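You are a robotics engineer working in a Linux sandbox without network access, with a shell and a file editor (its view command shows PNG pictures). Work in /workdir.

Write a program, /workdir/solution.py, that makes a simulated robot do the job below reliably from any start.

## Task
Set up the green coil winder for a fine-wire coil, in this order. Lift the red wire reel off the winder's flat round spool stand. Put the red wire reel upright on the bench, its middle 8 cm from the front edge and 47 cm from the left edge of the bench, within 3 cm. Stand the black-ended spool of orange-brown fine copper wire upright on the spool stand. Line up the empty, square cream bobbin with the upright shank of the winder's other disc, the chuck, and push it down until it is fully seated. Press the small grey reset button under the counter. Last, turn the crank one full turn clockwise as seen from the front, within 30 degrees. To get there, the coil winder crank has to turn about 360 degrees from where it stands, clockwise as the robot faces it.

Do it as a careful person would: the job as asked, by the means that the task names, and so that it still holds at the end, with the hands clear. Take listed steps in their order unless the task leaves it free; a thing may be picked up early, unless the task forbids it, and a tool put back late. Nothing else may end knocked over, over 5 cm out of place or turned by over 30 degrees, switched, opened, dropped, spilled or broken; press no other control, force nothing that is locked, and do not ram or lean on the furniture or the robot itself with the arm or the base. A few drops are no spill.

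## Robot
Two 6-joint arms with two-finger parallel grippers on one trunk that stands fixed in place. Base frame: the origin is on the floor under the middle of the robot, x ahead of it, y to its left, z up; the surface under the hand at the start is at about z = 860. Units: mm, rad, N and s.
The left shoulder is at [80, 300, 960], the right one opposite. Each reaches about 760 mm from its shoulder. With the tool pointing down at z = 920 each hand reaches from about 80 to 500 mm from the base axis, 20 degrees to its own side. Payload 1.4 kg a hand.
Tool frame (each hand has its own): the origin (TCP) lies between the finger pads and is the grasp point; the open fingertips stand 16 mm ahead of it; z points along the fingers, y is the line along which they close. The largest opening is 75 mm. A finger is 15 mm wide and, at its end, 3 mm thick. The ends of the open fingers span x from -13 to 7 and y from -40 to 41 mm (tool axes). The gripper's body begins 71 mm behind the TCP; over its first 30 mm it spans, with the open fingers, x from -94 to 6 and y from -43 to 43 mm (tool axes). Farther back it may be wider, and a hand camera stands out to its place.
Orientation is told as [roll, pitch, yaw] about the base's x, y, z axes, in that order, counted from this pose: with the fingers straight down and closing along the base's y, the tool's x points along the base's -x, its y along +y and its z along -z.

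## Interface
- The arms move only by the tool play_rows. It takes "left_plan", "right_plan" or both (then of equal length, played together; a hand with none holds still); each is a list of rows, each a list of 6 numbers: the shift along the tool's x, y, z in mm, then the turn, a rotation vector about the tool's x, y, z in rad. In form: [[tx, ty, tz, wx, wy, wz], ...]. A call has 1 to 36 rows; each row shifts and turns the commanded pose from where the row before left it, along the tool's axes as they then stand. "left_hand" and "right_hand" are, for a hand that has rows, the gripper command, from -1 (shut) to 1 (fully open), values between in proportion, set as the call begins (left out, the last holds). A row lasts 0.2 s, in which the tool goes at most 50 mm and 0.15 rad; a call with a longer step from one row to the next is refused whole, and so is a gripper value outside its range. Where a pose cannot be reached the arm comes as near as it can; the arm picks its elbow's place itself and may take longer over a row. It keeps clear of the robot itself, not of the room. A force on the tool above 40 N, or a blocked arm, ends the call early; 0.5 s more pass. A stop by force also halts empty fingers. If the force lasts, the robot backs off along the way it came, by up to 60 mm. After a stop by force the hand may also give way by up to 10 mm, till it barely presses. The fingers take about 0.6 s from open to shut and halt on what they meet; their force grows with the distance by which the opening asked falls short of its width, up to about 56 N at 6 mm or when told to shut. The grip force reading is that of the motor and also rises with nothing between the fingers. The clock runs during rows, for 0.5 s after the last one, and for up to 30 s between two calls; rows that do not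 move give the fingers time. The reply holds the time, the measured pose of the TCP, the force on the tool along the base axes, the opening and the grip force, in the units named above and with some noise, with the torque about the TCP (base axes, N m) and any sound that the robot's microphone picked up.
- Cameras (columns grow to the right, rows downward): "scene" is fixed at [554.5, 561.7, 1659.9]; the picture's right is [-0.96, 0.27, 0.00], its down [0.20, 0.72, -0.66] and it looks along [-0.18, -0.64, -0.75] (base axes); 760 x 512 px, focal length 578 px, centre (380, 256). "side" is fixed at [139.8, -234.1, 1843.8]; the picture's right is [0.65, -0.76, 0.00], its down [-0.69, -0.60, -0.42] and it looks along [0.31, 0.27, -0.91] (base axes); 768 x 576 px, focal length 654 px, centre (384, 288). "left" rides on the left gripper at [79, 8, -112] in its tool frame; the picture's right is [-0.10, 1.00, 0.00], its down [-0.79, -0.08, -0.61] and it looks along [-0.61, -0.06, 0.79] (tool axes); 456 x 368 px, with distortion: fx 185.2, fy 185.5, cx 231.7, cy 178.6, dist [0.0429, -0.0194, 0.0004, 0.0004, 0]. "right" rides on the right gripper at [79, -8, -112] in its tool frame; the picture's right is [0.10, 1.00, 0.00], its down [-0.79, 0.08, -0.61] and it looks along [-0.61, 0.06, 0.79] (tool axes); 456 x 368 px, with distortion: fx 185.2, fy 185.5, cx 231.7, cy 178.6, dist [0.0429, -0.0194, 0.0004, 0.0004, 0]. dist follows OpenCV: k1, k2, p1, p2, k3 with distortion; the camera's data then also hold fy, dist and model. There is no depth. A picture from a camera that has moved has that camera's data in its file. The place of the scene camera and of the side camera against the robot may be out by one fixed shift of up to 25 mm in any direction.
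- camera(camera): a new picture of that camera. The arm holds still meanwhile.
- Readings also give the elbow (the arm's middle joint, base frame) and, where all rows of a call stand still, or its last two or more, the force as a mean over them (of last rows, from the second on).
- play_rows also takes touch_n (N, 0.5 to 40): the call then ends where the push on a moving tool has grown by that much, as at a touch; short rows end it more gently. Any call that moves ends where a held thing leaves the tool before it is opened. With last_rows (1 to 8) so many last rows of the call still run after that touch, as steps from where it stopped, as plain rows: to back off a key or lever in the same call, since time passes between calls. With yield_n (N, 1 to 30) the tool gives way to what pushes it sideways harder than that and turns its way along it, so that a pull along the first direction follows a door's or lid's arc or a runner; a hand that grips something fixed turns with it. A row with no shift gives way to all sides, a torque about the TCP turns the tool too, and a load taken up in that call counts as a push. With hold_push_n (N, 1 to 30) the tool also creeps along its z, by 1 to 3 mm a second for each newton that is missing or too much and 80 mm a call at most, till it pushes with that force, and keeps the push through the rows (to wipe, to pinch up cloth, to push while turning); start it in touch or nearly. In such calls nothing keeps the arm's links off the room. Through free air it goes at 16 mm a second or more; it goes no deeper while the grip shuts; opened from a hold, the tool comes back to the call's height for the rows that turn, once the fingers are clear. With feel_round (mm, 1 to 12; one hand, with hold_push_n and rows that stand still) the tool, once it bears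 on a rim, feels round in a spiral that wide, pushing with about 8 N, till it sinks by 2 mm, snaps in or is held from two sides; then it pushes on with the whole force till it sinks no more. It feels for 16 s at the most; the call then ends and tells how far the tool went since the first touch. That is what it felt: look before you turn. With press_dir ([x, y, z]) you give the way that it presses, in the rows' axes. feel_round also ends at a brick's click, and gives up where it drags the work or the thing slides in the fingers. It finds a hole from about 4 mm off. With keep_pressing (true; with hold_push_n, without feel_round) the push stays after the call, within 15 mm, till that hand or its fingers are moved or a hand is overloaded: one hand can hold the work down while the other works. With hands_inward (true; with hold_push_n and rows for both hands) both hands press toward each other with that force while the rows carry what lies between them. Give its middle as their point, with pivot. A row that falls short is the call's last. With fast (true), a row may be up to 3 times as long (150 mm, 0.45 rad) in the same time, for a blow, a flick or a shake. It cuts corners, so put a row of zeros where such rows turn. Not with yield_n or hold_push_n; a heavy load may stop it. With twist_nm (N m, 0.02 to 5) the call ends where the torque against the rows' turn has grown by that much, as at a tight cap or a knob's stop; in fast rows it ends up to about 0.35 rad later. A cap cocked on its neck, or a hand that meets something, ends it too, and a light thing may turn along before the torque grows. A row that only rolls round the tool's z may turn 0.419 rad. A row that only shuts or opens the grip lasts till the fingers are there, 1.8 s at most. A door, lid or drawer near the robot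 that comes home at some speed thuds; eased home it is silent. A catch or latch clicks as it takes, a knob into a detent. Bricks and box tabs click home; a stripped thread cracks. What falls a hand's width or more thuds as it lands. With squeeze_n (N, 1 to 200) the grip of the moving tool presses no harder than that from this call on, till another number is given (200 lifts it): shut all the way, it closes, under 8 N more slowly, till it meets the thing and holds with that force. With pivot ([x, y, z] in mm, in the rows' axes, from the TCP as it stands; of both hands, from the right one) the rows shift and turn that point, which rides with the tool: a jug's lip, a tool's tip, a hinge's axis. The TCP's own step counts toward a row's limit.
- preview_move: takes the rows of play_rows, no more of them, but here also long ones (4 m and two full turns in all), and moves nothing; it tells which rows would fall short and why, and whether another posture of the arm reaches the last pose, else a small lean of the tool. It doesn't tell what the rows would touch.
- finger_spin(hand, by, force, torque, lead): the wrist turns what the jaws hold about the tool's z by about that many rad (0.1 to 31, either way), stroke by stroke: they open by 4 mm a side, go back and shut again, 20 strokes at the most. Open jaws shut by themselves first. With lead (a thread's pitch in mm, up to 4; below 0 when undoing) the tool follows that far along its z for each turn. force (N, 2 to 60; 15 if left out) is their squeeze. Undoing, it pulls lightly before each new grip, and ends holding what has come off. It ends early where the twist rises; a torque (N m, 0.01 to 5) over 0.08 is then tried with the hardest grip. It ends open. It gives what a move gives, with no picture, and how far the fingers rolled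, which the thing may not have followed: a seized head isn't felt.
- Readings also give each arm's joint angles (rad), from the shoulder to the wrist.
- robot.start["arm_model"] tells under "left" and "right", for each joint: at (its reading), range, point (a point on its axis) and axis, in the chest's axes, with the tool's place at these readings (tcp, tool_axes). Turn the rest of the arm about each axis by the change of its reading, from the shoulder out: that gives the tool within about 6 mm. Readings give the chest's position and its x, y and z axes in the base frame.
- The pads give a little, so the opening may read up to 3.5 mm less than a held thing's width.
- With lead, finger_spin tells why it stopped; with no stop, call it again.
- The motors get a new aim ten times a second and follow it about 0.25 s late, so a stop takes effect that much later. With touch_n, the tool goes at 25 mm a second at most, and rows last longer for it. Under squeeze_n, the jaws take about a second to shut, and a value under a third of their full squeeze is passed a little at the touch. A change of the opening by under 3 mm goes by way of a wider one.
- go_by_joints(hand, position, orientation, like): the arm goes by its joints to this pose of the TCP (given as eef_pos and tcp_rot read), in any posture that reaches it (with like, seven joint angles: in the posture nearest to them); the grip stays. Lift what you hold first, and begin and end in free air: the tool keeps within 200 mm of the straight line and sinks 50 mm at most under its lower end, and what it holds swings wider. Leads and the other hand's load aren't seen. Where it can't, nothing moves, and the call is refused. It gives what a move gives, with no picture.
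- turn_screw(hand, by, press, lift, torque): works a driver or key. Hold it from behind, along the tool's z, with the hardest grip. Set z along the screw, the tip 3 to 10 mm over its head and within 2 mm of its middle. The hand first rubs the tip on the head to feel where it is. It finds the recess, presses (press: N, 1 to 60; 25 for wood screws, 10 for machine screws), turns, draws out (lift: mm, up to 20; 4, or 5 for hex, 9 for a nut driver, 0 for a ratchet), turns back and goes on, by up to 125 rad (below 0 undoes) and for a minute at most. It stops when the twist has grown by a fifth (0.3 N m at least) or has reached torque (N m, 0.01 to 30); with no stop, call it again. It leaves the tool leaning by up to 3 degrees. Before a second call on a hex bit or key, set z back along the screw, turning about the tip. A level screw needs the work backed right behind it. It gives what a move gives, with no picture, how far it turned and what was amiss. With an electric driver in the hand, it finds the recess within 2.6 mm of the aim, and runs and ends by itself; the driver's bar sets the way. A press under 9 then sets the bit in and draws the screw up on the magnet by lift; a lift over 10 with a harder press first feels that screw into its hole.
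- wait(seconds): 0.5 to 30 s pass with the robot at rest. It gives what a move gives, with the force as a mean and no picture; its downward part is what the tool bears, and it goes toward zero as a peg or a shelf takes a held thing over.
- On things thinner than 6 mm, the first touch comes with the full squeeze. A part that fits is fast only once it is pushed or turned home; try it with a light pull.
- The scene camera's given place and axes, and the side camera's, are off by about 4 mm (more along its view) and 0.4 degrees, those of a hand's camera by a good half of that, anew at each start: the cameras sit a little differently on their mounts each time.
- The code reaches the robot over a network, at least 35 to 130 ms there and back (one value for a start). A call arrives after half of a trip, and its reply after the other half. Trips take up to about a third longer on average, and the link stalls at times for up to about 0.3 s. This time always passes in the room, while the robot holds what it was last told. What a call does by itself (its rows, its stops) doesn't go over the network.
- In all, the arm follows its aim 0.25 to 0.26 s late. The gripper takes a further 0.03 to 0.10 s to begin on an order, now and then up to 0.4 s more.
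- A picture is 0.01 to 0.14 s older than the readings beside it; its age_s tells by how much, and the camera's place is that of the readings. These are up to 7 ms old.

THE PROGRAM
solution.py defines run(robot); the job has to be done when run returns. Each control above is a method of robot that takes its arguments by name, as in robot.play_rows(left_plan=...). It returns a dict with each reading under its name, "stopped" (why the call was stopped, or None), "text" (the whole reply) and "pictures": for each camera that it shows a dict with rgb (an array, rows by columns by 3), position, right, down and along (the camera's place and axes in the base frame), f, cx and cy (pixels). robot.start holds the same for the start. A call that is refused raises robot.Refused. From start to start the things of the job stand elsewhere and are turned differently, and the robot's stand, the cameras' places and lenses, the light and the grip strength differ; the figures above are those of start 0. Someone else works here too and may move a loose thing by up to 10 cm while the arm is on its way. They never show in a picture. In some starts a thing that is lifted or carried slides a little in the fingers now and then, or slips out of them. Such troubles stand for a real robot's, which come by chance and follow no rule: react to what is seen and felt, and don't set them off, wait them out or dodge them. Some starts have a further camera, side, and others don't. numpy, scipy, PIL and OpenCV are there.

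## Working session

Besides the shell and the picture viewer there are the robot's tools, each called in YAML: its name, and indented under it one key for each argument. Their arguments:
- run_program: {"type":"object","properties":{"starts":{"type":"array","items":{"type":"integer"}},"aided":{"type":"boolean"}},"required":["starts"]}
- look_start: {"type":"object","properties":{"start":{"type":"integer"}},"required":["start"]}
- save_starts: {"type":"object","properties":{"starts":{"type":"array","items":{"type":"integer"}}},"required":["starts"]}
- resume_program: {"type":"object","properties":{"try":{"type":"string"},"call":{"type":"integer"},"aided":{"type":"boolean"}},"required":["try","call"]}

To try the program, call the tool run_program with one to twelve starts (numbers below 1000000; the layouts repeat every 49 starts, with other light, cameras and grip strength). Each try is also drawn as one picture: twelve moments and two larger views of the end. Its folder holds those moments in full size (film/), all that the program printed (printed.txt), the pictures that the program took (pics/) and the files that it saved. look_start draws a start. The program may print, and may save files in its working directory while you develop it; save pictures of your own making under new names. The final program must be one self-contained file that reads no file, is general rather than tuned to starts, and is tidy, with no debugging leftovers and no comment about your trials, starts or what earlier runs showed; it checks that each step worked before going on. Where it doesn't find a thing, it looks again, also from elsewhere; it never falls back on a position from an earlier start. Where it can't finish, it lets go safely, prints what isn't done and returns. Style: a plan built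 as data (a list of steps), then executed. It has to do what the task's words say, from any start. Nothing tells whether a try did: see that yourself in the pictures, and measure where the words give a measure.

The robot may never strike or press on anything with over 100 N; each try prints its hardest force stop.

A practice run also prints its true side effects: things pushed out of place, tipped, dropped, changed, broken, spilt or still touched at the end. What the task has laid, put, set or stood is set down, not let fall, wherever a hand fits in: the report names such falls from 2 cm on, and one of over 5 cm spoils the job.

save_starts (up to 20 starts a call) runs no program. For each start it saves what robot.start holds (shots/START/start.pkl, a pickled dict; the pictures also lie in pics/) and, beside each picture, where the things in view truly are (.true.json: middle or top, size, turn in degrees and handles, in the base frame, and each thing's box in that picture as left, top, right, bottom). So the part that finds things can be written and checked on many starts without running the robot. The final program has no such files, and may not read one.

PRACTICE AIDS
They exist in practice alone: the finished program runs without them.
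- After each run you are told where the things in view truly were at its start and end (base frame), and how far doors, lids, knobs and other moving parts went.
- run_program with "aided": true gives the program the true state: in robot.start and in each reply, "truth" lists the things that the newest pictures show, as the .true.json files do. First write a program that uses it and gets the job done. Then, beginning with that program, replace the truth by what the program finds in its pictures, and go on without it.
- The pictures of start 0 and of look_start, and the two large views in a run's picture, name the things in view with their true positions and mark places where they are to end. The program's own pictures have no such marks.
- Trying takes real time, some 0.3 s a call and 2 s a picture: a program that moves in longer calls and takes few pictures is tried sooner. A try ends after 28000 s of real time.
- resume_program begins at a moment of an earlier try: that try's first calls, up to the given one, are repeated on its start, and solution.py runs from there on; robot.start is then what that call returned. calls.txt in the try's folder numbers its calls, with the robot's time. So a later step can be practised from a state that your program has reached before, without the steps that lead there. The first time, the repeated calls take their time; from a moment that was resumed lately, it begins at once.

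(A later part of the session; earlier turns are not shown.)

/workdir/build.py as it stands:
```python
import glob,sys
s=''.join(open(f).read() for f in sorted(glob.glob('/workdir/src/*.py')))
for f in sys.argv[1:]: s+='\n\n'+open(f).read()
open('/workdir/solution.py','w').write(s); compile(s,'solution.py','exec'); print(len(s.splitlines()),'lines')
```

```bash
cd /workdir; python build.py; awk 'length>120' solution.py | wc -l; python -m pyflakes solution.py 2>&1 | head; grep -n "open(\|pickle\|truth\|log(" solution.py | head; diff final_033.py solution.py | grep '^>' | cut -c3-; cp solution.py final_038.py; rm -rf src_038; cp -r src src_038
```

```text
1734 lines
0
python3.13: No module named pyflakes
374:        red, green, blue = np.log(self.soft + 4).transpose(2, 0, 1)
626:    colour = np.log(sample(view.soft, pixels) + 10)
REEL = wound("red wire reel", "red", 29.7, 25, 35, 16, 2.0)
SPOOL = wound("fine wire spool", "orange", 31.8, 26.8, 50, 20, 4.0)
                               Block((-9, -9, -22.55), (9, 9, 22.55))), "cream", 50, 45, 16, 0.2, square=True)
    def gaps(self, balls, poses, solids):
        """For each pose, how far each ball is from the nearest solid."""
        return gaps.reshape(centres.shape[:-1]) - balls[..., 3]
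        cost, reached = np.full(room.shape, np.inf), room > 2
        gaps = self.gaps(balls, poses[reached], self.solids(arm, (*but, *self.arms)))
        at_tips = balls[..., 2] > 0
        tight = np.where(at_tips, (7 - gaps) / 2, (14 - gaps) / 6).max(-1)
        cost[reached] = np.where(gaps.min(-1) > 2.5, np.maximum(tight, 0) ** 2, np.inf)
        cost += (np.maximum(30 - room, 0) / 12) ** 2 + (np.maximum(12 - room, 0) / 3) ** 2
        return cost
            room, clear = arm.room(paths), self.gaps(balls, paths, solids).min(-1)
    """Grips across the top flange; for a bobbin hard to get at, by its wall or flange's edge; more if toppled."""
    grips = [(0, 0, top + high, tilt, 0, thing.width, (high / 5) ** 2) for high in (0, 4, 8, 12) for tilt in tilts]
        for side, angle in itertools.product((-1, 1), np.radians(range(-45, 46, 15))):
            out = 19 + 13 * (np.cos(angle) + abs(np.sin(angle)))
            grips.append((-out * np.sin(angle), -side * out * np.cos(angle), 23.5, np.degrees(angle), 78 * side, 3, 30))
        grips += [(0, 0, top + 8, tilt, 0, thing.width, 1) for tilt in (-60, -45, -30, 0, 15, 100)]
        grips += [(0, 0, -top - 8, tilt, 180, thing.width, 1) for tilt in (-60, -45, -30, 30, 45, 60, 75, 90)]
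def flat_to_pads(grip):
    """A thing's pose in the fingers once their tips have turned its nearest face flat against the pads."""
    face, tips = grip.R[:, np.abs(grip.R[1]).argmax()], Pose((0, 0, 12))
    return tips.moved(0, np.cross(face, [0, np.sign(face[1]), 0])) @ tips.inv @ grip


def rests(room, thing, anyhow=False):
    """Free spots along the bench's front to set a thing down for a new grip: flat, or else turned as it is now."""
    now = Pose(R=room.things()[thing].R)
    if anyhow:
        poses = [now.moved(point + UP * (3 - thing_balls(thing, now)[:, 2].min())) for point in points]
    elif not is_upright(now):
    return [Spot(pose) for pose in poses if room.gaps(thing_balls(thing, Pose()), pose, solids).min() > 15]
        if holder:
            to_go |= dict.fromkeys(rests(room, thing, anyhow=True), 200.0)
        if arm.held and abs(arm.width - arm.span) > min(8, 0.75 * arm.span):
        gripped, place, expected = arm.pose, places.pop(thing), flat_to_pads(leg.grip.pose)
        along_pads = (gripped.inv(place.p) - leg.grip.pose.p) * [1, 0, 1]
        arm.held, arm.span, arm.grip = thing, leg.grip.span, expected.moved(along_pads)
        if apart(arm.grip, expected) > 11:
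            if clicked and force > 5:
```

run_program:
  starts: [229,230,231,232,233,234,235,236,237,238,239,240]
  aided: false

```text
start 229: the program ran to its end; ended at 263 s after 147 calls; force stops 0; side effects: none; picture: runs/038_start229/film.png
truly, at the start (base frame, mm): insulated wire reel middle [618.0, -104.0, 1001.0], turned -13.0 degrees; fine copper wire spool middle [475.0, 193.0, 885.0], turned 40.0 degrees; winder spool stand top [610.0, -105.0, 984.0], turned -90.0 degrees; coil bobbin middle [672.0, 220.0, 882.0], turned 9.0 degrees; winder chuck top [590.0, 30.0, 987.0], turned -90.0 degrees; coil winder reset button middle [507.0, 35.0, 898.0], slid to -0.0 (shut 0.0, open 3.0); coil winder crank middle [475.0, -90.0, 899.0], turned to -0.0 degrees (shut 0.0, open 360.0); new field coil middle [517.0, -420.0, 876.0], turned -90.0 degrees; winding bench left drawer middle [584.0, -250.0, 743.0], slid to 0.0 (shut 0.0, open 386.0); varnish tin middle [677.0, -420.0, 890.0], turned -90.0 degrees; varnish brush middle [617.0, -530.0, 867.0], turned -170.0 degrees; coil winder spindle middle [590.0, 30.0, 986.0], turned to 0.0 degrees (shut 0.0, open 360.0)
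truly, at the end (base frame, mm): insulated wire reel middle [457.0, -220.0, 877.0], turned -63.0 degrees; winding bench top [710.0, -750.0, 860.0], turned -90.0 degrees; fine copper wire spool middle [610.0, -105.0, 1009.0], turned 18.0 degrees; winder spool stand top [610.0, -105.0, 984.0], turned -90.0 degrees; coil bobbin middle [592.0, 28.0, 1009.0], turned 4.0 degrees; winder chuck top [590.0, 30.0, 987.0], turned -86.0 degrees; coil winder reset button middle [507.0, 35.0, 898.0], slid to -0.0 (shut 0.0, open 3.0); coil winder crank middle [475.0, -90.0, 899.0], turned to 360.6 degrees (shut 0.0, open 360.0); new field coil middle [517.0, -420.0, 876.0], turned -90.0 degrees; varnish brush middle [617.0, -530.0, 867.0], turned -170.0 degrees; coil winder spindle middle [590.0, 30.0, 986.0], turned to 2884.5 degrees (shut 0.0, open 360.0); winding bench left drawer middle [584.0, -250.0, 743.0], slid to 0.0 (shut 0.0, open 386.0); varnish tin middle [677.0, -420.0, 890.0], turned -90.0 degrees
truly, parts that move: coil winder reset button slides from 0 (shut) to 3 (open) mm: -0 at the start, -0 to 3 on the way, -0 at the end; coil winder crank turns from 0 (shut) to 360 (open) degrees: -0 at the start, -0.2 to 360.6 on the way, 360.6 at the end; winding bench left drawer slides from 0 (shut) to 386 (open) mm: 0 at the start, 0 to 0 on the way, 0 at the end; coil winder spindle turns from 0 (shut) to 360 (open) degrees: 0 at the start, -1.3 to 2884.5 on the way, 2884.5 at the end
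The winder is set up.

start 230: the program ran to its end; ended at 308 s after 168 calls; force stops 0; side effects: spool was dropped, not set down; insulated wire reel was let fall 13 cm into its place; picture: runs/038_start230/film.png
truly, at the start (base frame, mm): insulated wire reel middle [607.0, -42.0, 1001.0], turned 124.0 degrees; fine copper wire spool middle [460.0, 124.0, 885.0], turned 107.0 degrees; winder spool stand top [610.0, -55.0, 984.0], turned -90.0 degrees; coil bobbin middle [666.0, 239.0, 882.0], turned 60.0 degrees; winder chuck top [590.0, 80.0, 987.0], turned -90.0 degrees; coil winder reset button middle [507.0, 85.0, 898.0], slid to -0.0 (shut 0.0, open 3.0); coil winder crank middle [475.0, -40.0, 899.0], turned to -0.0 degrees (shut 0.0, open 360.0); new field coil middle [490.0, -345.0, 876.0], turned -90.0 degrees; varnish brush middle [590.0, -455.0, 867.0], turned -170.0 degrees; winding bench left drawer middle [584.0, -200.0, 743.0], slid to 0.0 (shut 0.0, open 386.0); varnish tin middle [650.0, -345.0, 890.0], turned -90.0 degrees; coil winder spindle middle [590.0, 80.0, 986.0], turned to 0.0 degrees (shut 0.0, open 360.0)
truly, at the end (base frame, mm): insulated wire reel middle [458.0, -169.0, 877.0], turned 116.0 degrees; fine copper wire spool middle [612.0, -55.0, 1009.0], turned 99.0 degrees; winder spool stand top [610.0, -55.0, 984.0], turned -90.0 degrees; coil bobbin middle [592.0, 81.0, 1009.0], turned 118.0 degrees; winder chuck top [590.0, 80.0, 987.0], turned -62.0 degrees; coil winder reset button middle [507.0, 85.0, 898.0], slid to -0.0 (shut 0.0, open 3.0); coil winder crank middle [475.0, -38.0, 899.0], turned to 363.5 degrees (shut 0.0, open 360.0); new field coil middle [490.0, -345.0, 876.0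], turned -90.0 degrees; varnish brush middle [590.0, -455.0, 867.0], turned -170.0 degrees; coil winder spindle middle [590.0, 80.0, 986.0], turned to 2908.2 degrees (shut 0.0, open 360.0); varnish tin middle [650.0, -345.0, 890.0], turned -90.0 degrees
truly, parts that move: coil winder reset button slides from 0 (shut) to 3 (open) mm: -0 at the start, -0 to 3 on the way, -0 at the end; coil winder crank turns from 0 (shut) to 360 (open) degrees: -0 at the start, -0 to 363.5 on the way, 363.5 at the end; winding bench left drawer slides from 0 (shut) to 386 (open) mm: 0 at the start, 0 to 0 on the way, 0 at the end; coil winder spindle turns from 0 (shut) to 360 (open) degrees: 0 at the start, -0.1 to 2908.2 on the way, 2908.2 at the end
Trouble: the right arm was stopped: stopped in row 10 (right hand): the held thing left the tool; the commanded pose is now the measured one.
The winder is set up.

start 231: the program ran to its end; ended at 265 s after 140 calls; force stops 0; side effects: none; picture: runs/038_start231/film.png
truly, at the start (base frame, mm): insulated wire reel middle [604.0, -42.0, 1001.0], turned 65.0 degrees; fine copper wire spool middle [460.0, 112.0, 885.0], turned 76.0 degrees; winder spool stand top [610.0, -55.0, 984.0], turned -90.0 degrees; coil bobbin middle [531.0, 214.0, 882.0], turned 40.0 degrees; winder chuck top [590.0, 80.0, 987.0], turned -90.0 degrees; coil winder reset button middle [507.0, 85.0, 898.0], slid to -0.0 (shut 0.0, open 3.0); coil winder crank middle [475.0, -40.0, 899.0], turned to -0.0 degrees (shut 0.0, open 360.0); new field coil middle [453.0, -370.0, 876.0], turned -90.0 degrees; varnish brush middle [553.0, -480.0, 867.0], turned -170.0 degrees; coil winder spindle middle [590.0, 80.0, 986.0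], turned to 0.0 degrees (shut 0.0, open 360.0); varnish tin middle [613.0, -370.0, 890.0], turned -90.0 degrees; winding bench left drawer middle [584.0, -200.0, 743.0], slid to 0.0 (shut 0.0, open 386.0)
truly, at the end (base frame, mm): insulated wire reel middle [458.0, -171.0, 877.0], turned 65.0 degrees; fine copper wire spool middle [608.0, -55.0, 1009.0], turned 61.0 degrees; winder spool stand top [610.0, -55.0, 984.0], turned -90.0 degrees; coil bobbin middle [592.0, 80.0, 1009.0], turned 115.0 degrees; winder chuck top [590.0, 80.0, 987.0], turned -65.0 degrees; coil winder reset button middle [507.0, 85.0, 898.0], slid to -0.0 (shut 0.0, open 3.0); coil winder crank middle [475.0, -38.0, 899.0], turned to 363.1 degrees (shut 0.0, open 360.0); new field coil middle [453.0, -370.0, 876.0], turned -90.0 degrees; varnish brush middle [553.0, -480.0, 867.0], turned -170.0 degrees; varnish tin middle [613.0, -370.0, 890.0], turned -90.0 degrees; coil winder spindle middle [590.0, 80.0, 986.0], turned to 2905.1 degrees (shut 0.0, open 360.0)
truly, parts that move: coil winder reset button slides from 0 (shut) to 3 (open) mm: -0 at the start, -0 to 3 on the way, -0 at the end; coil winder crank turns from 0 (shut) to 360 (open) degrees: -0 at the start, -0.3 to 363.1 on the way, 363.1 at the end; coil winder spindle turns from 0 (shut) to 360 (open) degrees: 0 at the start, -2.7 to 2905.1 on the way, 2905.1 at the end; winding bench left drawer slides from 0 (shut) to 386 (open) mm: 0 at the start, 0 to 0 on the way, 0 at the end
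The winder is set up.

start 232: the program ran to its end; ended at 272 s after 147 calls; force stops 0; side effects: none; picture: runs/038_start232/film.png
truly, at the start (base frame, mm): insulated wire reel middle [586.0, -153.0, 1001.0], turned 124.0 degrees; fine copper wire spool middle [456.0, -42.0, 885.0], turned 92.0 degrees; winder spool stand top [610.0, -155.0, 984.0], turned -90.0 degrees; coil bobbin middle [724.0, 48.0, 882.0], turned 54.0 degrees; winder chuck top [590.0, -20.0, 987.0], turned -90.0 degrees; coil winder reset button middle [507.0, -15.0, 898.0], slid to -0.0 (shut 0.0, open 3.0); coil winder crank middle [475.0, -140.0, 899.0], turned to -0.0 degrees (shut 0.0, open 360.0); new field coil middle [529.0, -470.0, 876.0], turned -90.0 degrees; winding bench left drawer middle [584.0, -300.0, 743.0], slid to 0.0 (shut 0.0, open 386.0); varnish tin middle [689.0, -470.0, 890.0], turned -90.0 degrees; coil winder spindle middle [590.0, -20.0, 986.0], turned to 0.0 degrees (shut 0.0, open 360.0); varnish brush middle [629.0, -580.0, 867.0], turned -170.0 degrees
truly, at the end (base frame, mm): insulated wire reel middle [459.0, -268.0, 877.0], turned 64.0 degrees; fine copper wire spool middle [609.0, -155.0, 1009.0], turned 78.0 degrees; winder spool stand top [610.0, -155.0, 984.0], turned -90.0 degrees; coil bobbin middle [589.0, -19.0, 1009.0], turned 101.0 degrees; winder chuck top [590.0, -20.0, 987.0], turned -83.0 degrees; coil winder reset button middle [507.0, -15.0, 898.0], slid to -0.0 (shut 0.0, open 3.0); coil winder crank middle [475.0, -139.0, 899.0], turned to 360.9 degrees (shut 0.0, open 360.0); new field coil middle [529.0, -470.0, 876.0], turned -90.0 degrees; winding bench left drawer middle [584.0, -300.0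, 743.0], slid to 0.0 (shut 0.0, open 386.0); coil winder spindle middle [590.0, -20.0, 986.0], turned to 2887.3 degrees (shut 0.0, open 360.0)
truly, parts that move: coil winder reset button slides from 0 (shut) to 3 (open) mm: -0 at the start, -0 to 3 on the way, -0 at the end; coil winder crank turns from 0 (shut) to 360 (open) degrees: -0 at the start, -0.3 to 360.9 on the way, 360.9 at the end; winding bench left drawer slides from 0 (shut) to 386 (open) mm: 0 at the start, 0 to 0 on the way, 0 at the end; coil winder spindle turns from 0 (shut) to 360 (open) degrees: 0 at the start, -2.1 to 2887.3 on the way, 2887.3 at the end; blue component cabinet motors six volt drawer slides from 0 (shut) to 125 (open) mm: -0 at the start, -0 to -0 on the way, -0 at the end; blue component cabinet valves drawer slides from 0 (shut) to 125 (open) mm: -0 at the start, -0 to -0 on the way, -0 at the end; blue component cabinet tuners drawer slides from 0 (shut) to 125 (open) mm: 0 at the start, 0 to 0 on the way, 0 at the end
The winder is set up.

start 233: the program ran to its end; ended at 373 s after 191 calls; force stops 0; side effects: none; picture: runs/038_start233/film.png
truly, at the start (base frame, mm): insulated wire reel middle [604.0, -69.0, 1001.0], turned -65.0 degrees; fine copper wire spool middle [453.0, 112.0, 885.0], turned 77.0 degrees; winder spool stand top [610.0, -55.0, 984.0], turned -90.0 degrees; coil bobbin middle [431.0, 192.0, 882.0], turned -179.0 degrees; winder chuck top [590.0, 80.0, 987.0], turned -90.0 degrees; coil winder reset button middle [507.0, 85.0, 898.0], slid to -0.0 (shut 0.0, open 3.0); coil winder crank middle [475.0, -40.0, 899.0], turned to -0.0 degrees (shut 0.0, open 360.0); new field coil middle [435.0, -370.0, 876.0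], turned -90.0 degrees; varnish brush middle [535.0, -480.0, 867.0], turned -170.0 degrees; varnish tin middle [595.0, -370.0, 890.0], turned -90.0 degrees; coil winder spindle middle [590.0, 80.0, 986.0], turned to 0.0 degrees (shut 0.0, open 360.0); winding bench left drawer middle [584.0, -200.0, 743.0], slid to 0.0 (shut 0.0, open 386.0)
truly, at the end (base frame, mm): insulated wire reel middle [459.0, -171.0, 877.0], turned -106.0 degrees; fine copper wire spool middle [608.0, -57.0, 1009.0], turned 61.0 degrees; winder spool stand top [610.0, -55.0, 984.0], turned -90.0 degrees; coil bobbin middle [592.0, 80.0, 1009.0], turned -146.0 degrees; winder chuck top [590.0, 80.0, 987.0], turned -55.0 degrees; coil winder reset button middle [507.0, 85.0, 898.0], slid to -0.0 (shut 0.0, open 3.0); coil winder crank middle [475.0, -37.0, 899.0], turned to 364.4 degrees (shut 0.0, open 360.0); new field coil middle [435.0, -370.0, 876.0], turned -90.0 degrees; varnish brush middle [535.0, -480.0, 867.0], turned -170.0 degrees; varnish tin middle [595.0, -370.0, 890.0], turned -90.0 degrees; coil winder spindle middle [590.0, 80.0, 986.0], turned to 2914.8 degrees (shut 0.0, open 360.0)
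truly, parts that move: coil winder reset button slides from 0 (shut) to 3 (open) mm: -0 at the start, -0 to 3 on the way, -0 at the end; coil winder crank turns from 0 (shut) to 360 (open) degrees: -0 at the start, -0 to 364.4 on the way, 364.4 at the end; coil winder spindle turns from 0 (shut) to 360 (open) degrees: 0 at the start, 0 to 2914.8 on the way, 2914.8 at the end; winding bench left drawer slides from 0 (shut) to 386 (open) mm: 0 at the start, 0 to 0 on the way, 0 at the end
Trouble: the right arm was stopped: stopped in row 10 (right hand): the held thing left the tool; the commanded pose is now the measured one.
The winder is set up.

start 234: the program ran to its end; ended at 262 s after 149 calls; force stops 0; side effects: none; picture: runs/038_start234/film.png
truly, at the start (base frame, mm): insulated wire reel middle [565.0, -59.0, 1001.0], turned -23.0 degrees; fine copper wire spool middle [432.0, 192.0, 885.0], turned -52.0 degrees; winder spool stand top [610.0, -55.0, 984.0], turned -90.0 degrees; coil bobbin middle [596.0, 230.0, 882.0], turned 126.0 degrees; winder chuck top [590.0, 80.0, 987.0], turned -90.0 degrees; coil winder reset button middle [507.0, 85.0, 898.0], slid to -0.0 (shut 0.0, open 3.0); coil winder crank middle [475.0, -40.0, 899.0], turned to -0.0 degrees (shut 0.0, open 360.0); new field coil middle [490.0, -319.0, 876.0], turned -90.0 degrees; varnish brush middle [590.0, -429.0, 867.0], turned -170.0 degrees; varnish tin middle [650.0, -319.0, 890.0], turned -90.0 degrees; winding bench left drawer middle [584.0, -200.0, 743.0], slid to 0.0 (shut 0.0, open 386.0); coil winder spindle middle [590.0, 80.0, 986.0], turned to 0.0 degrees (shut 0.0, open 360.0)
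truly, at the end (base frame, mm): insulated wire reel middle [460.0, -168.0, 877.0], turned -68.0 degrees; fine copper wire spool middle [614.0, -56.0, 1009.0], turned -67.0 degrees; winder spool stand top [610.0, -55.0, 984.0], turned -90.0 degrees; coil bobbin middle [592.0, 80.0, 1009.0], turned -157.0 degrees; winder chuck top [590.0, 80.0, 987.0], turned -67.0 degrees; coil winder reset button middle [507.0, 85.0, 898.0], slid to -0.0 (shut 0.0, open 3.0); coil winder crank middle [475.0, -38.0, 899.0], turned to 362.9 degrees (shut 0.0, open 360.0); new field coil middle [490.0, -319.0, 876.0], turned -90.0 degrees; varnish brush middle [590.0, -429.0, 867.0], turned -170.0 degrees; coil winder spindle middle [590.0, 80.0, 986.0], turned to 2903.0 degrees (shut 0.0, open 360.0); varnish tin middle [650.0, -319.0, 890.0], turned -90.0 degrees
truly, parts that move: coil winder reset button slides from 0 (shut) to 3 (open) mm: -0 at the start, -0 to 3 on the way, -0 at the end; coil winder crank turns from 0 (shut) to 360 (open) degrees: -0 at the start, -0 to 362.9 on the way, 362.9 at the end; winding bench left drawer slides from 0 (shut) to 386 (open) mm: 0 at the start, 0 to 0 on the way, 0 at the end; coil winder spindle turns from 0 (shut) to 360 (open) degrees: 0 at the start, 0 to 2903 on the way, 2903 at the end
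The winder is set up.

start 235: the program ran to its end; ended at 308 s after 163 calls; force stops 0; side effects: none; picture: runs/038_start235/film.png
truly, at the start (base frame, mm): insulated wire reel middle [623.0, -149.0, 1001.0], turned -104.0 degrees; fine copper wire spool middle [442.0, 156.0, 885.0], turned -71.0 degrees; winder spool stand top [610.0, -155.0, 984.0], turned -90.0 degrees; coil bobbin middle [560.0, 127.0, 882.0], turned -168.0 degrees; winder chuck top [590.0, -20.0, 987.0], turned -90.0 degrees; coil winder reset button middle [507.0, -15.0, 898.0], slid to -0.0 (shut 0.0, open 3.0); coil winder crank middle [475.0, -140.0, 899.0], turned to -0.0 degrees (shut 0.0, open 360.0); new field coil middle [441.0, -470.0, 876.0], turned -90.0 degrees; winding bench left drawer middle [584.0, -300.0, 743.0], slid to 0.0 (shut 0.0, open 386.0); varnish tin middle [601.0, -470.0, 890.0], turned -90.0 degrees; varnish brush middle [541.0, -580.0, 867.0], turned -170.0 degrees; coil winder spindle middle [590.0, -20.0, 986.0], turned to 0.0 degrees (shut 0.0, open 360.0)
truly, at the end (base frame, mm): insulated wire reel middle [463.0, -272.0, 877.0], turned -104.0 degrees; fine copper wire spool middle [611.0, -155.0, 1009.0], turned -86.0 degrees; winder spool stand top [610.0, -155.0, 984.0], turned -90.0 degrees; coil bobbin middle [592.0, -20.0, 1009.0], turned -176.0 degrees; winder chuck top [590.0, -20.0, 987.0], turned -86.0 degrees; coil winder reset button middle [507.0, -15.0, 898.0], slid to -0.0 (shut 0.0, open 3.0); coil winder crank middle [475.0, -140.0, 899.0], turned to 360.6 degrees (shut 0.0, open 360.0); new field coil middle [441.0, -470.0, 876.0], turned -90.0 degrees; varnish tin middle [601.0, -470.0, 890.0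], turned -90.0 degrees; varnish brush middle [541.0, -580.0, 867.0], turned -170.0 degrees; winding bench left drawer middle [584.0, -300.0, 743.0], slid to 0.0 (shut 0.0, open 386.0)
truly, parts that move: coil winder reset button slides from 0 (shut) to 3 (open) mm: -0 at the start, -0 to 3 on the way, -0 at the end; coil winder crank turns from 0 (shut) to 360 (open) degrees: -0 at the start, -0.3 to 360.6 on the way, 360.6 at the end; winding bench left drawer slides from 0 (shut) to 386 (open) mm: 0 at the start, 0 to 0 on the way, 0 at the end; coil winder spindle turns from 0 (shut) to 360 (open) degrees: 0 at the start, -2 to 2884.4 on the way, 2884.4 at the end
Trouble: the bobbin moved as the hand came.
The winder is set up.

start 236: the program ran to its end; ended at 293 s after 170 calls; force stops 0; side effects: none; picture: runs/038_start236/film.png
truly, at the start (base frame, mm): insulated wire reel middle [606.0, -173.0, 1001.0], turned -143.0 degrees; fine copper wire spool middle [445.0, 12.0, 885.0], turned -155.0 degrees; winder spool stand top [610.0, -155.0, 984.0], turned -90.0 degrees; coil bobbin middle [568.0, 122.0, 882.0], turned 47.0 degrees; winder chuck top [590.0, -20.0, 987.0], turned -90.0 degrees; coil winder reset button middle [507.0, -15.0, 898.0], slid to -0.0 (shut 0.0, open 3.0); coil winder crank middle [475.0, -140.0, 899.0], turned to -0.0 degrees (shut 0.0, open 360.0); new field coil middle [490.0, -431.0, 876.0], turned -90.0 degrees; winding bench left drawer middle [584.0, -300.0, 743.0], slid to 0.0 (shut 0.0, open 386.0); varnish tin middle [650.0, -431.0, 890.0], turned -90.0 degrees; varnish brush middle [590.0, -541.0, 867.0], turned -170.0 degrees; coil winder spindle middle [590.0, -20.0, 986.0],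 turned to 0.0 degrees (shut 0.0, open 360.0)
truly, at the end (base frame, mm): insulated wire reel middle [463.0, -268.0, 877.0], turned -145.0 degrees; fine copper wire spool middle [608.0, -155.0, 1009.0], turned -169.0 degrees; winder spool stand top [610.0, -155.0, 984.0], turned -90.0 degrees; coil bobbin middle [591.0, -20.0, 1009.0], turned 110.0 degrees; winder chuck top [590.0, -20.0, 987.0], turned -70.0 degrees; coil winder reset button middle [507.0, -15.0, 898.0], slid to -0.0 (shut 0.0, open 3.0); coil winder crank middle [475.0, -138.0, 899.0], turned to 362.5 degrees (shut 0.0, open 360.0); new field coil middle [490.0, -431.0, 876.0], turned -90.0 degrees; varnish brush middle [590.0, -541.0, 867.0], turned -170.0 degrees; varnish tin middle [650.0, -431.0, 890.0], turned -90.0 degrees; winding bench left drawer middle [584.0, -300.0, 743.0], slid to 0.0 (shut 0.0, open 386.0)
truly, parts that move: coil winder reset button slides from 0 (shut) to 3 (open) mm: -0 at the start, -0 to 3 on the way, -0 at the end; coil winder crank turns from 0 (shut) to 360 (open) degrees: -0 at the start, -0.1 to 362.5 on the way, 362.5 at the end; winding bench left drawer slides from 0 (shut) to 386 (open) mm: 0 at the start, 0 to 0 on the way, 0 at the end; coil winder spindle turns from 0 (shut) to 360 (open) degrees: 0 at the start, -0.9 to 2899.9 on the way, 2899.9 at the end
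The winder is set up.

start 237: the program ran to its end; ended at 257 s after 144 calls; force stops 0; side effects: none; picture: runs/038_start237/film.png
truly, at the start (base frame, mm): insulated wire reel middle [623.0, -13.0, 1001.0], turned -63.0 degrees; fine copper wire spool middle [441.0, 221.0, 885.0], turned -78.0 degrees; winder spool stand top [610.0, -5.0, 984.0], turned -90.0 degrees; coil bobbin middle [678.0, 290.0, 882.0], turned 78.0 degrees; winder chuck top [590.0, 130.0, 987.0], turned -90.0 degrees; coil winder reset button middle [507.0, 135.0, 898.0], slid to -0.0 (shut 0.0, open 3.0); coil winder crank middle [475.0, 10.0, 899.0], turned to -0.0 degrees (shut 0.0, open 360.0); new field coil middle [490.0, -280.0, 876.0], turned -90.0 degrees; varnish brush middle [590.0, -390.0, 867.0], turned -170.0 degrees; varnish tin middle [650.0, -280.0, 890.0], turned -90.0 degrees; winding bench left drawer middle [584.0, -150.0, 743.0], slid to 0.0 (shut 0.0, open 386.0); coil winder spindle middle [590.0, 130.0, 986.0], turned to 0.0 degrees (shut 0.0, open 360.0)
truly, at the end (base frame, mm): insulated wire reel middle [460.0, -121.0, 877.0], turned -49.0 degrees; fine copper wire spool middle [608.0, -5.0, 1009.0], turned -100.0 degrees; winder spool stand top [610.0, -5.0, 984.0], turned -90.0 degrees; coil bobbin middle [591.0, 130.0, 1009.0], turned 68.0 degrees; winder chuck top [590.0, 130.0, 987.0], turned -113.0 degrees; coil winder reset button middle [507.0, 135.0, 898.0], slid to -0.0 (shut 0.0, open 3.0); coil winder crank middle [475.0, 8.0, 899.0], turned to 357.1 degrees (shut 0.0, open 360.0); new field coil middle [490.0, -280.0, 876.0], turned -90.0 degrees; varnish brush middle [590.0, -390.0, 867.0], turned -170.0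 degrees; coil winder spindle middle [590.0, 130.0, 986.0], turned to 2857.2 degrees (shut 0.0, open 360.0); varnish tin middle [650.0, -280.0, 890.0], turned -90.0 degrees
truly, parts that move: coil winder reset button slides from 0 (shut) to 3 (open) mm: -0 at the start, -0 to 3 on the way, -0 at the end; coil winder crank turns from 0 (shut) to 360 (open) degrees: -0 at the start, -0.4 to 357.1 on the way, 357.1 at the end; winding bench left drawer slides from 0 (shut) to 386 (open) mm: 0 at the start, 0 to 0 on the way, 0 at the end; coil winder spindle turns from 0 (shut) to 360 (open) degrees: 0 at the start, -3.2 to 2857.2 on the way, 2857.2 at the end
The winder is set up.

start 238: the program ran to its end; ended at 272 s after 148 calls; force stops 0; side effects: none; picture: runs/038_start238/film.png
truly, at the start (base frame, mm): insulated wire reel middle [596.0, -49.0, 1001.0], turned -24.0 degrees; fine copper wire spool middle [480.0, 233.0, 885.0], turned 52.0 degrees; winder spool stand top [610.0, -55.0, 984.0], turned -90.0 degrees; coil bobbin middle [570.0, 261.0, 882.0], turned 80.0 degrees; winder chuck top [590.0, 80.0, 987.0], turned -90.0 degrees; coil winder reset button middle [507.0, 85.0, 898.0], slid to -0.0 (shut 0.0, open 3.0); coil winder crank middle [475.0, -40.0, 899.0], turned to -0.0 degrees (shut 0.0, open 360.0); new field coil middle [490.0, -329.0, 876.0], turned -90.0 degrees; varnish brush middle [590.0, -439.0, 867.0], turned -170.0 degrees; varnish tin middle [650.0, -329.0, 890.0], turned -90.0 degrees; winding bench left drawer middle [584.0, -200.0, 743.0], slid to 0.0 (shut 0.0, open 386.0); coil winder spindle middle [590.0, 80.0, 986.0], turned to 0.0 degrees (shut 0.0, open 360.0)
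truly, at the end (base frame, mm): insulated wire reel middle [456.0, -171.0, 877.0], turned -24.0 degrees; winding bench top [710.0, -700.0, 860.0], turned -90.0 degrees; fine copper wire spool middle [610.0, -55.0, 1009.0], turned 46.0 degrees; winder spool stand top [610.0, -55.0, 984.0], turned -90.0 degrees; coil bobbin middle [592.0, 80.0, 1009.0], turned 127.0 degrees; winder chuck top [590.0, 80.0, 987.0], turned -52.0 degrees; coil winder reset button middle [507.0, 85.0, 898.0], slid to -0.0 (shut 0.0, open 3.0); coil winder crank middle [475.0, -37.0, 899.0], turned to 364.8 degrees (shut 0.0, open 360.0); new field coil middle [490.0, -329.0, 876.0], turned -90.0 degrees; varnish brush middle [590.0, -439.0, 867.0], turned -170.0 degrees; coil winder spindle middle [590.0, 80.0, 986.0], turned to 2918.2 degrees (shut 0.0, open 360.0); varnish tin middle [650.0, -329.0, 890.0], turned -90.0 degrees
truly, parts that move: coil winder reset button slides from 0 (shut) to 3 (open) mm: -0 at the start, -0 to 3 on the way, -0 at the end; coil winder crank turns from 0 (shut) to 360 (open) degrees: -0 at the start, -0 to 364.8 on the way, 364.8 at the end; winding bench left drawer slides from 0 (shut) to 386 (open) mm: 0 at the start, 0 to 0 on the way, 0 at the end; coil winder spindle turns from 0 (shut) to 360 (open) degrees: 0 at the start, -0.1 to 2918.2 on the way, 2918.2 at the end
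The winder is set up.

start 239: the program ran to its end; ended at 251 s after 135 calls; force stops 0; side effects: none; picture: runs/038_start239/film.png
truly, at the start (base frame, mm): insulated wire reel middle [596.0, -55.0, 1001.0], turned 133.0 degrees; fine copper wire spool middle [440.0, 111.0, 885.0], turned -40.0 degrees; winder spool stand top [610.0, -55.0, 984.0], turned -90.0 degrees; coil bobbin middle [697.0, 254.0, 882.0], turned -34.0 degrees; winder chuck top [590.0, 80.0, 987.0], turned -90.0 degrees; coil winder reset button middle [507.0, 85.0, 898.0], slid to -0.0 (shut 0.0, open 3.0); coil winder crank middle [475.0, -40.0, 899.0], turned to -0.0 degrees (shut 0.0, open 360.0); new field coil middle [512.0, -370.0, 876.0], turned -90.0 degrees; winding bench left drawer middle [584.0, -200.0, 743.0], slid to 0.0 (shut 0.0, open 386.0); varnish brush middle [612.0, -480.0, 867.0], turned -170.0 degrees; varnish tin middle [672.0, -370.0, 890.0], turned -90.0 degrees; coil winder spindle middle [590.0, 80.0, 986.0], turned to 0.0 degrees (shut 0.0, open 360.0)
truly, at the end (base frame, mm): insulated wire reel middle [459.0, -167.0, 877.0], turned 142.0 degrees; fine copper wire spool middle [609.0, -56.0, 1009.0], turned -56.0 degrees; winder spool stand top [610.0, -55.0, 984.0], turned -90.0 degrees; coil bobbin middle [592.0, 79.0, 1009.0], turned 5.0 degrees; winder chuck top [590.0, 80.0, 987.0], turned -85.0 degrees; coil winder reset button middle [507.0, 85.0, 898.0], slid to -0.0 (shut 0.0, open 3.0); coil winder crank middle [475.0, -40.0, 899.0], turned to 360.6 degrees (shut 0.0, open 360.0); new field coil middle [512.0, -370.0, 876.0], turned -90.0 degrees; varnish brush middle [612.0, -480.0, 867.0], turned -170.0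 degrees; coil winder spindle middle [590.0, 80.0, 986.0], turned to 2884.8 degrees (shut 0.0, open 360.0); varnish tin middle [672.0, -370.0, 890.0], turned -90.0 degrees
truly, parts that move: coil winder reset button slides from 0 (shut) to 3 (open) mm: -0 at the start, -0 to 3 on the way, -0 at the end; coil winder crank turns from 0 (shut) to 360 (open) degrees: -0 at the start, -0 to 360.6 on the way, 360.6 at the end; winding bench left drawer slides from 0 (shut) to 386 (open) mm: 0 at the start, 0 to 0 on the way, 0 at the end; coil winder spindle turns from 0 (shut) to 360 (open) degrees: 0 at the start, 0 to 2884.8 on the way, 2884.8 at the end
The winder is set up.

start 240: the program ran to its end; ended at 264 s after 146 calls; force stops 0; side effects: none; picture: runs/038_start240/film.png
truly, at the start (base frame, mm): insulated wire reel middle [565.0, -153.0, 1001.0], turned -151.0 degrees; fine copper wire spool middle [429.0, 162.0, 885.0], turned 0.0 degrees; winder spool stand top [610.0, -155.0, 984.0], turned -90.0 degrees; coil bobbin middle [522.0, 117.0, 882.0], turned 168.0 degrees; winder chuck top [590.0, -20.0, 987.0], turned -90.0 degrees; coil winder reset button middle [507.0, -15.0, 898.0], slid to -0.0 (shut 0.0, open 3.0); coil winder crank middle [475.0, -140.0, 899.0], turned to -0.0 degrees (shut 0.0, open 360.0); new field coil middle [521.0, -470.0, 876.0], turned -90.0 degrees; winding bench left drawer middle [584.0, -300.0, 743.0], slid to 0.0 (shut 0.0, open 386.0); varnish tin middle [681.0, -470.0, 890.0], turned -90.0 degrees; coil winder spindle middle [590.0, -20.0, 986.0], turned to 0.0 degrees (shut 0.0, open 360.0); varnish brush middle [621.0, -580.0, 867.0], turned -170.0 degrees
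truly, at the end (base frame, mm): insulated wire reel middle [458.0, -269.0, 877.0], turned 156.0 degrees; winding bench top [710.0, -800.0, 860.0], turned -90.0 degrees; fine copper wire spool middle [608.0, -155.0, 1009.0], turned -15.0 degrees; winder spool stand top [610.0, -155.0, 984.0], turned -90.0 degrees; coil bobbin middle [589.0, -19.0, 1009.0], turned -159.0 degrees; winder chuck top [590.0, -20.0, 987.0], turned -70.0 degrees; coil winder reset button middle [507.0, -15.0, 898.0], slid to -0.0 (shut 0.0, open 3.0); coil winder crank middle [475.0, -138.0, 899.0], turned to 362.4 degrees (shut 0.0, open 360.0); new field coil middle [521.0, -470.0, 876.0], turned -90.0 degrees; winding bench left drawer middle [584.0, -300.0, 743.0], slid to 0.0 (shut 0.0, open 386.0)
truly, parts that move: coil winder reset button slides from 0 (shut) to 3 (open) mm: -0 at the start, -0 to 3 on the way, -0 at the end; coil winder crank turns from 0 (shut) to 360 (open) degrees: -0 at the start, -0.2 to 362.4 on the way, 362.4 at the end; winding bench left drawer slides from 0 (shut) to 386 (open) mm: 0 at the start, 0 to 0 on the way, 0 at the end; coil winder spindle turns from 0 (shut) to 360 (open) degrees: 0 at the start, -1.3 to 2899.5 on the way, 2899.5 at the end; blue component cabinet valves drawer slides from 0 (shut) to 125 (open) mm: -0 at the start, -0 to -0 on the way, -0 at the end; blue component cabinet motors six volt drawer slides from 0 (shut) to 125 (open) mm: -0 at the start, -0 to -0 on the way, -0 at the end; blue component cabinet tuners drawer slides from 0 (shut) to 125 (open) mm: 0 at the start, 0 to 0 on the way, 0 at the end
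The winder is set up.
```

```bash
cd /workdir && cmp solution.py final_038.py && echo same && ls && ls runs | tail -20 && wc -l src/*
```

```text
same
anyhow.py
bench.py
bench.sh
build.py
ctx.sh
dev.py
drop.py
drop2.py
e1.py
e10.py
e11.py
e12.py
e13.py
e2.py
e3.py
e30.py
e31.py
e32.py
e33.py
e4.py
e5.py
e6.py
e7.py
e9.py
ed.py
edge.py
edges.pkl
exph.py
final_033.py
final_038.py
fits.pkl
hooks.py
kin.py
lg.sh
mkbench.py
mods.py
mont.py
moved.pkl
mv0.pkl
mv1.pkl
noside.py
o0.txt
o1.txt
p1.py
p10.py
p2.py
p3.py
p4.py
p5.py
p6.py
p7.py
p8.py
p9.py
pics
pm.py
runs
shots
solution.py
src
src_023
src_025
src_029
src_033
src_036
src_037
src_038
start0
t1.py
t10.py
t11.py
t12.py
t12m.py
t13.py
t14.py
t15.py
t16.py
t17.py
t18.py
t19.py
t2.py
t20.py
t21.py
t22.py
t23.py
t24.py
t25.py
t26.py
t27.py
t28.py
t29.py
t3.py
t30.py
t31.py
t32.py
t33.py
t34.py
t35.py
t36.py
t37.py
t38.py
t39.py
t4.py
t40.py
t41.py
t42.py
t43.py
t44.py
t45.py
t46.py
t47.py
t48.py
t49.py
t5.py
t50.py
t51.py
t52.py
t53.py
t54.py
t55.py
t56.py
t57.py
t6.py
t60.py
t61.py
t62.py
t63.py
t64.py
t65.py
t66.py
t67.py
t68.py
t69.py
t7.py
t8.py
t9.py
t9.sh
tab.py
v
vis.py
wfit.pkl
wp.pkl
037_start112
037_start134
037_start176
037_start183
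037_start190
037_start211
037_start223
037_start3
038_start229
038_start230
038_start231
038_start232
038_start233
038_start234
038_start235
038_start236
038_start237
038_start238
038_start239
038_start240
  183 src/a_geom.py
  135 src/b_shapes.py
  212 src/c_vision.py
  126 src/d_finding.py
   99 src/e_linkage.py
  188 src/f_arm.py
  301 src/g_room.py
  444 src/h_hands.py
   46 src/i_plan.py
 1734 total
```

```bash
cd /workdir && ls runs/038_start230 runs/038_start230/* | head -60; cat runs/038_start230/printed.txt
```

```text
runs/038_start230/calls.txt
runs/038_start230/film.png
runs/038_start230/printed.txt
runs/038_start230/solution.py

runs/038_start230:
calls.txt
film
film.png
pics
printed.txt
solution.py

runs/038_start230/film:
00_0s.png
01_11s.png
02_37s.png
03_54s.png
04_76s.png
05_102s.png
06_123s.png
07_157s.png
08_187s.png
09_225s.png
10_289s.png
11_308s.png

runs/038_start230/pics:
000_left.json
000_left.png
000_right.json
000_right.png
000_scene.json
000_scene.png
000_side.json
000_side.png
006_scene.json
006_scene.png
007_side.json
007_side.png
008_scene.json
008_scene.png
009_side.json
009_side.png
010_left.json
010_left.png
011_right.json
011_right.png
015_right.json
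015_right.png
018_right.json
018_right.png
021_right.json
021_right.png
029_right.json
029_right.png
038_scene.json
038_scene.png
042_right.json
042_right.png
Trouble: the right arm was stopped: stopped in row 10 (right hand): the held thing left the tool; the commanded pose is now the measured one.
The winder is set up.
```

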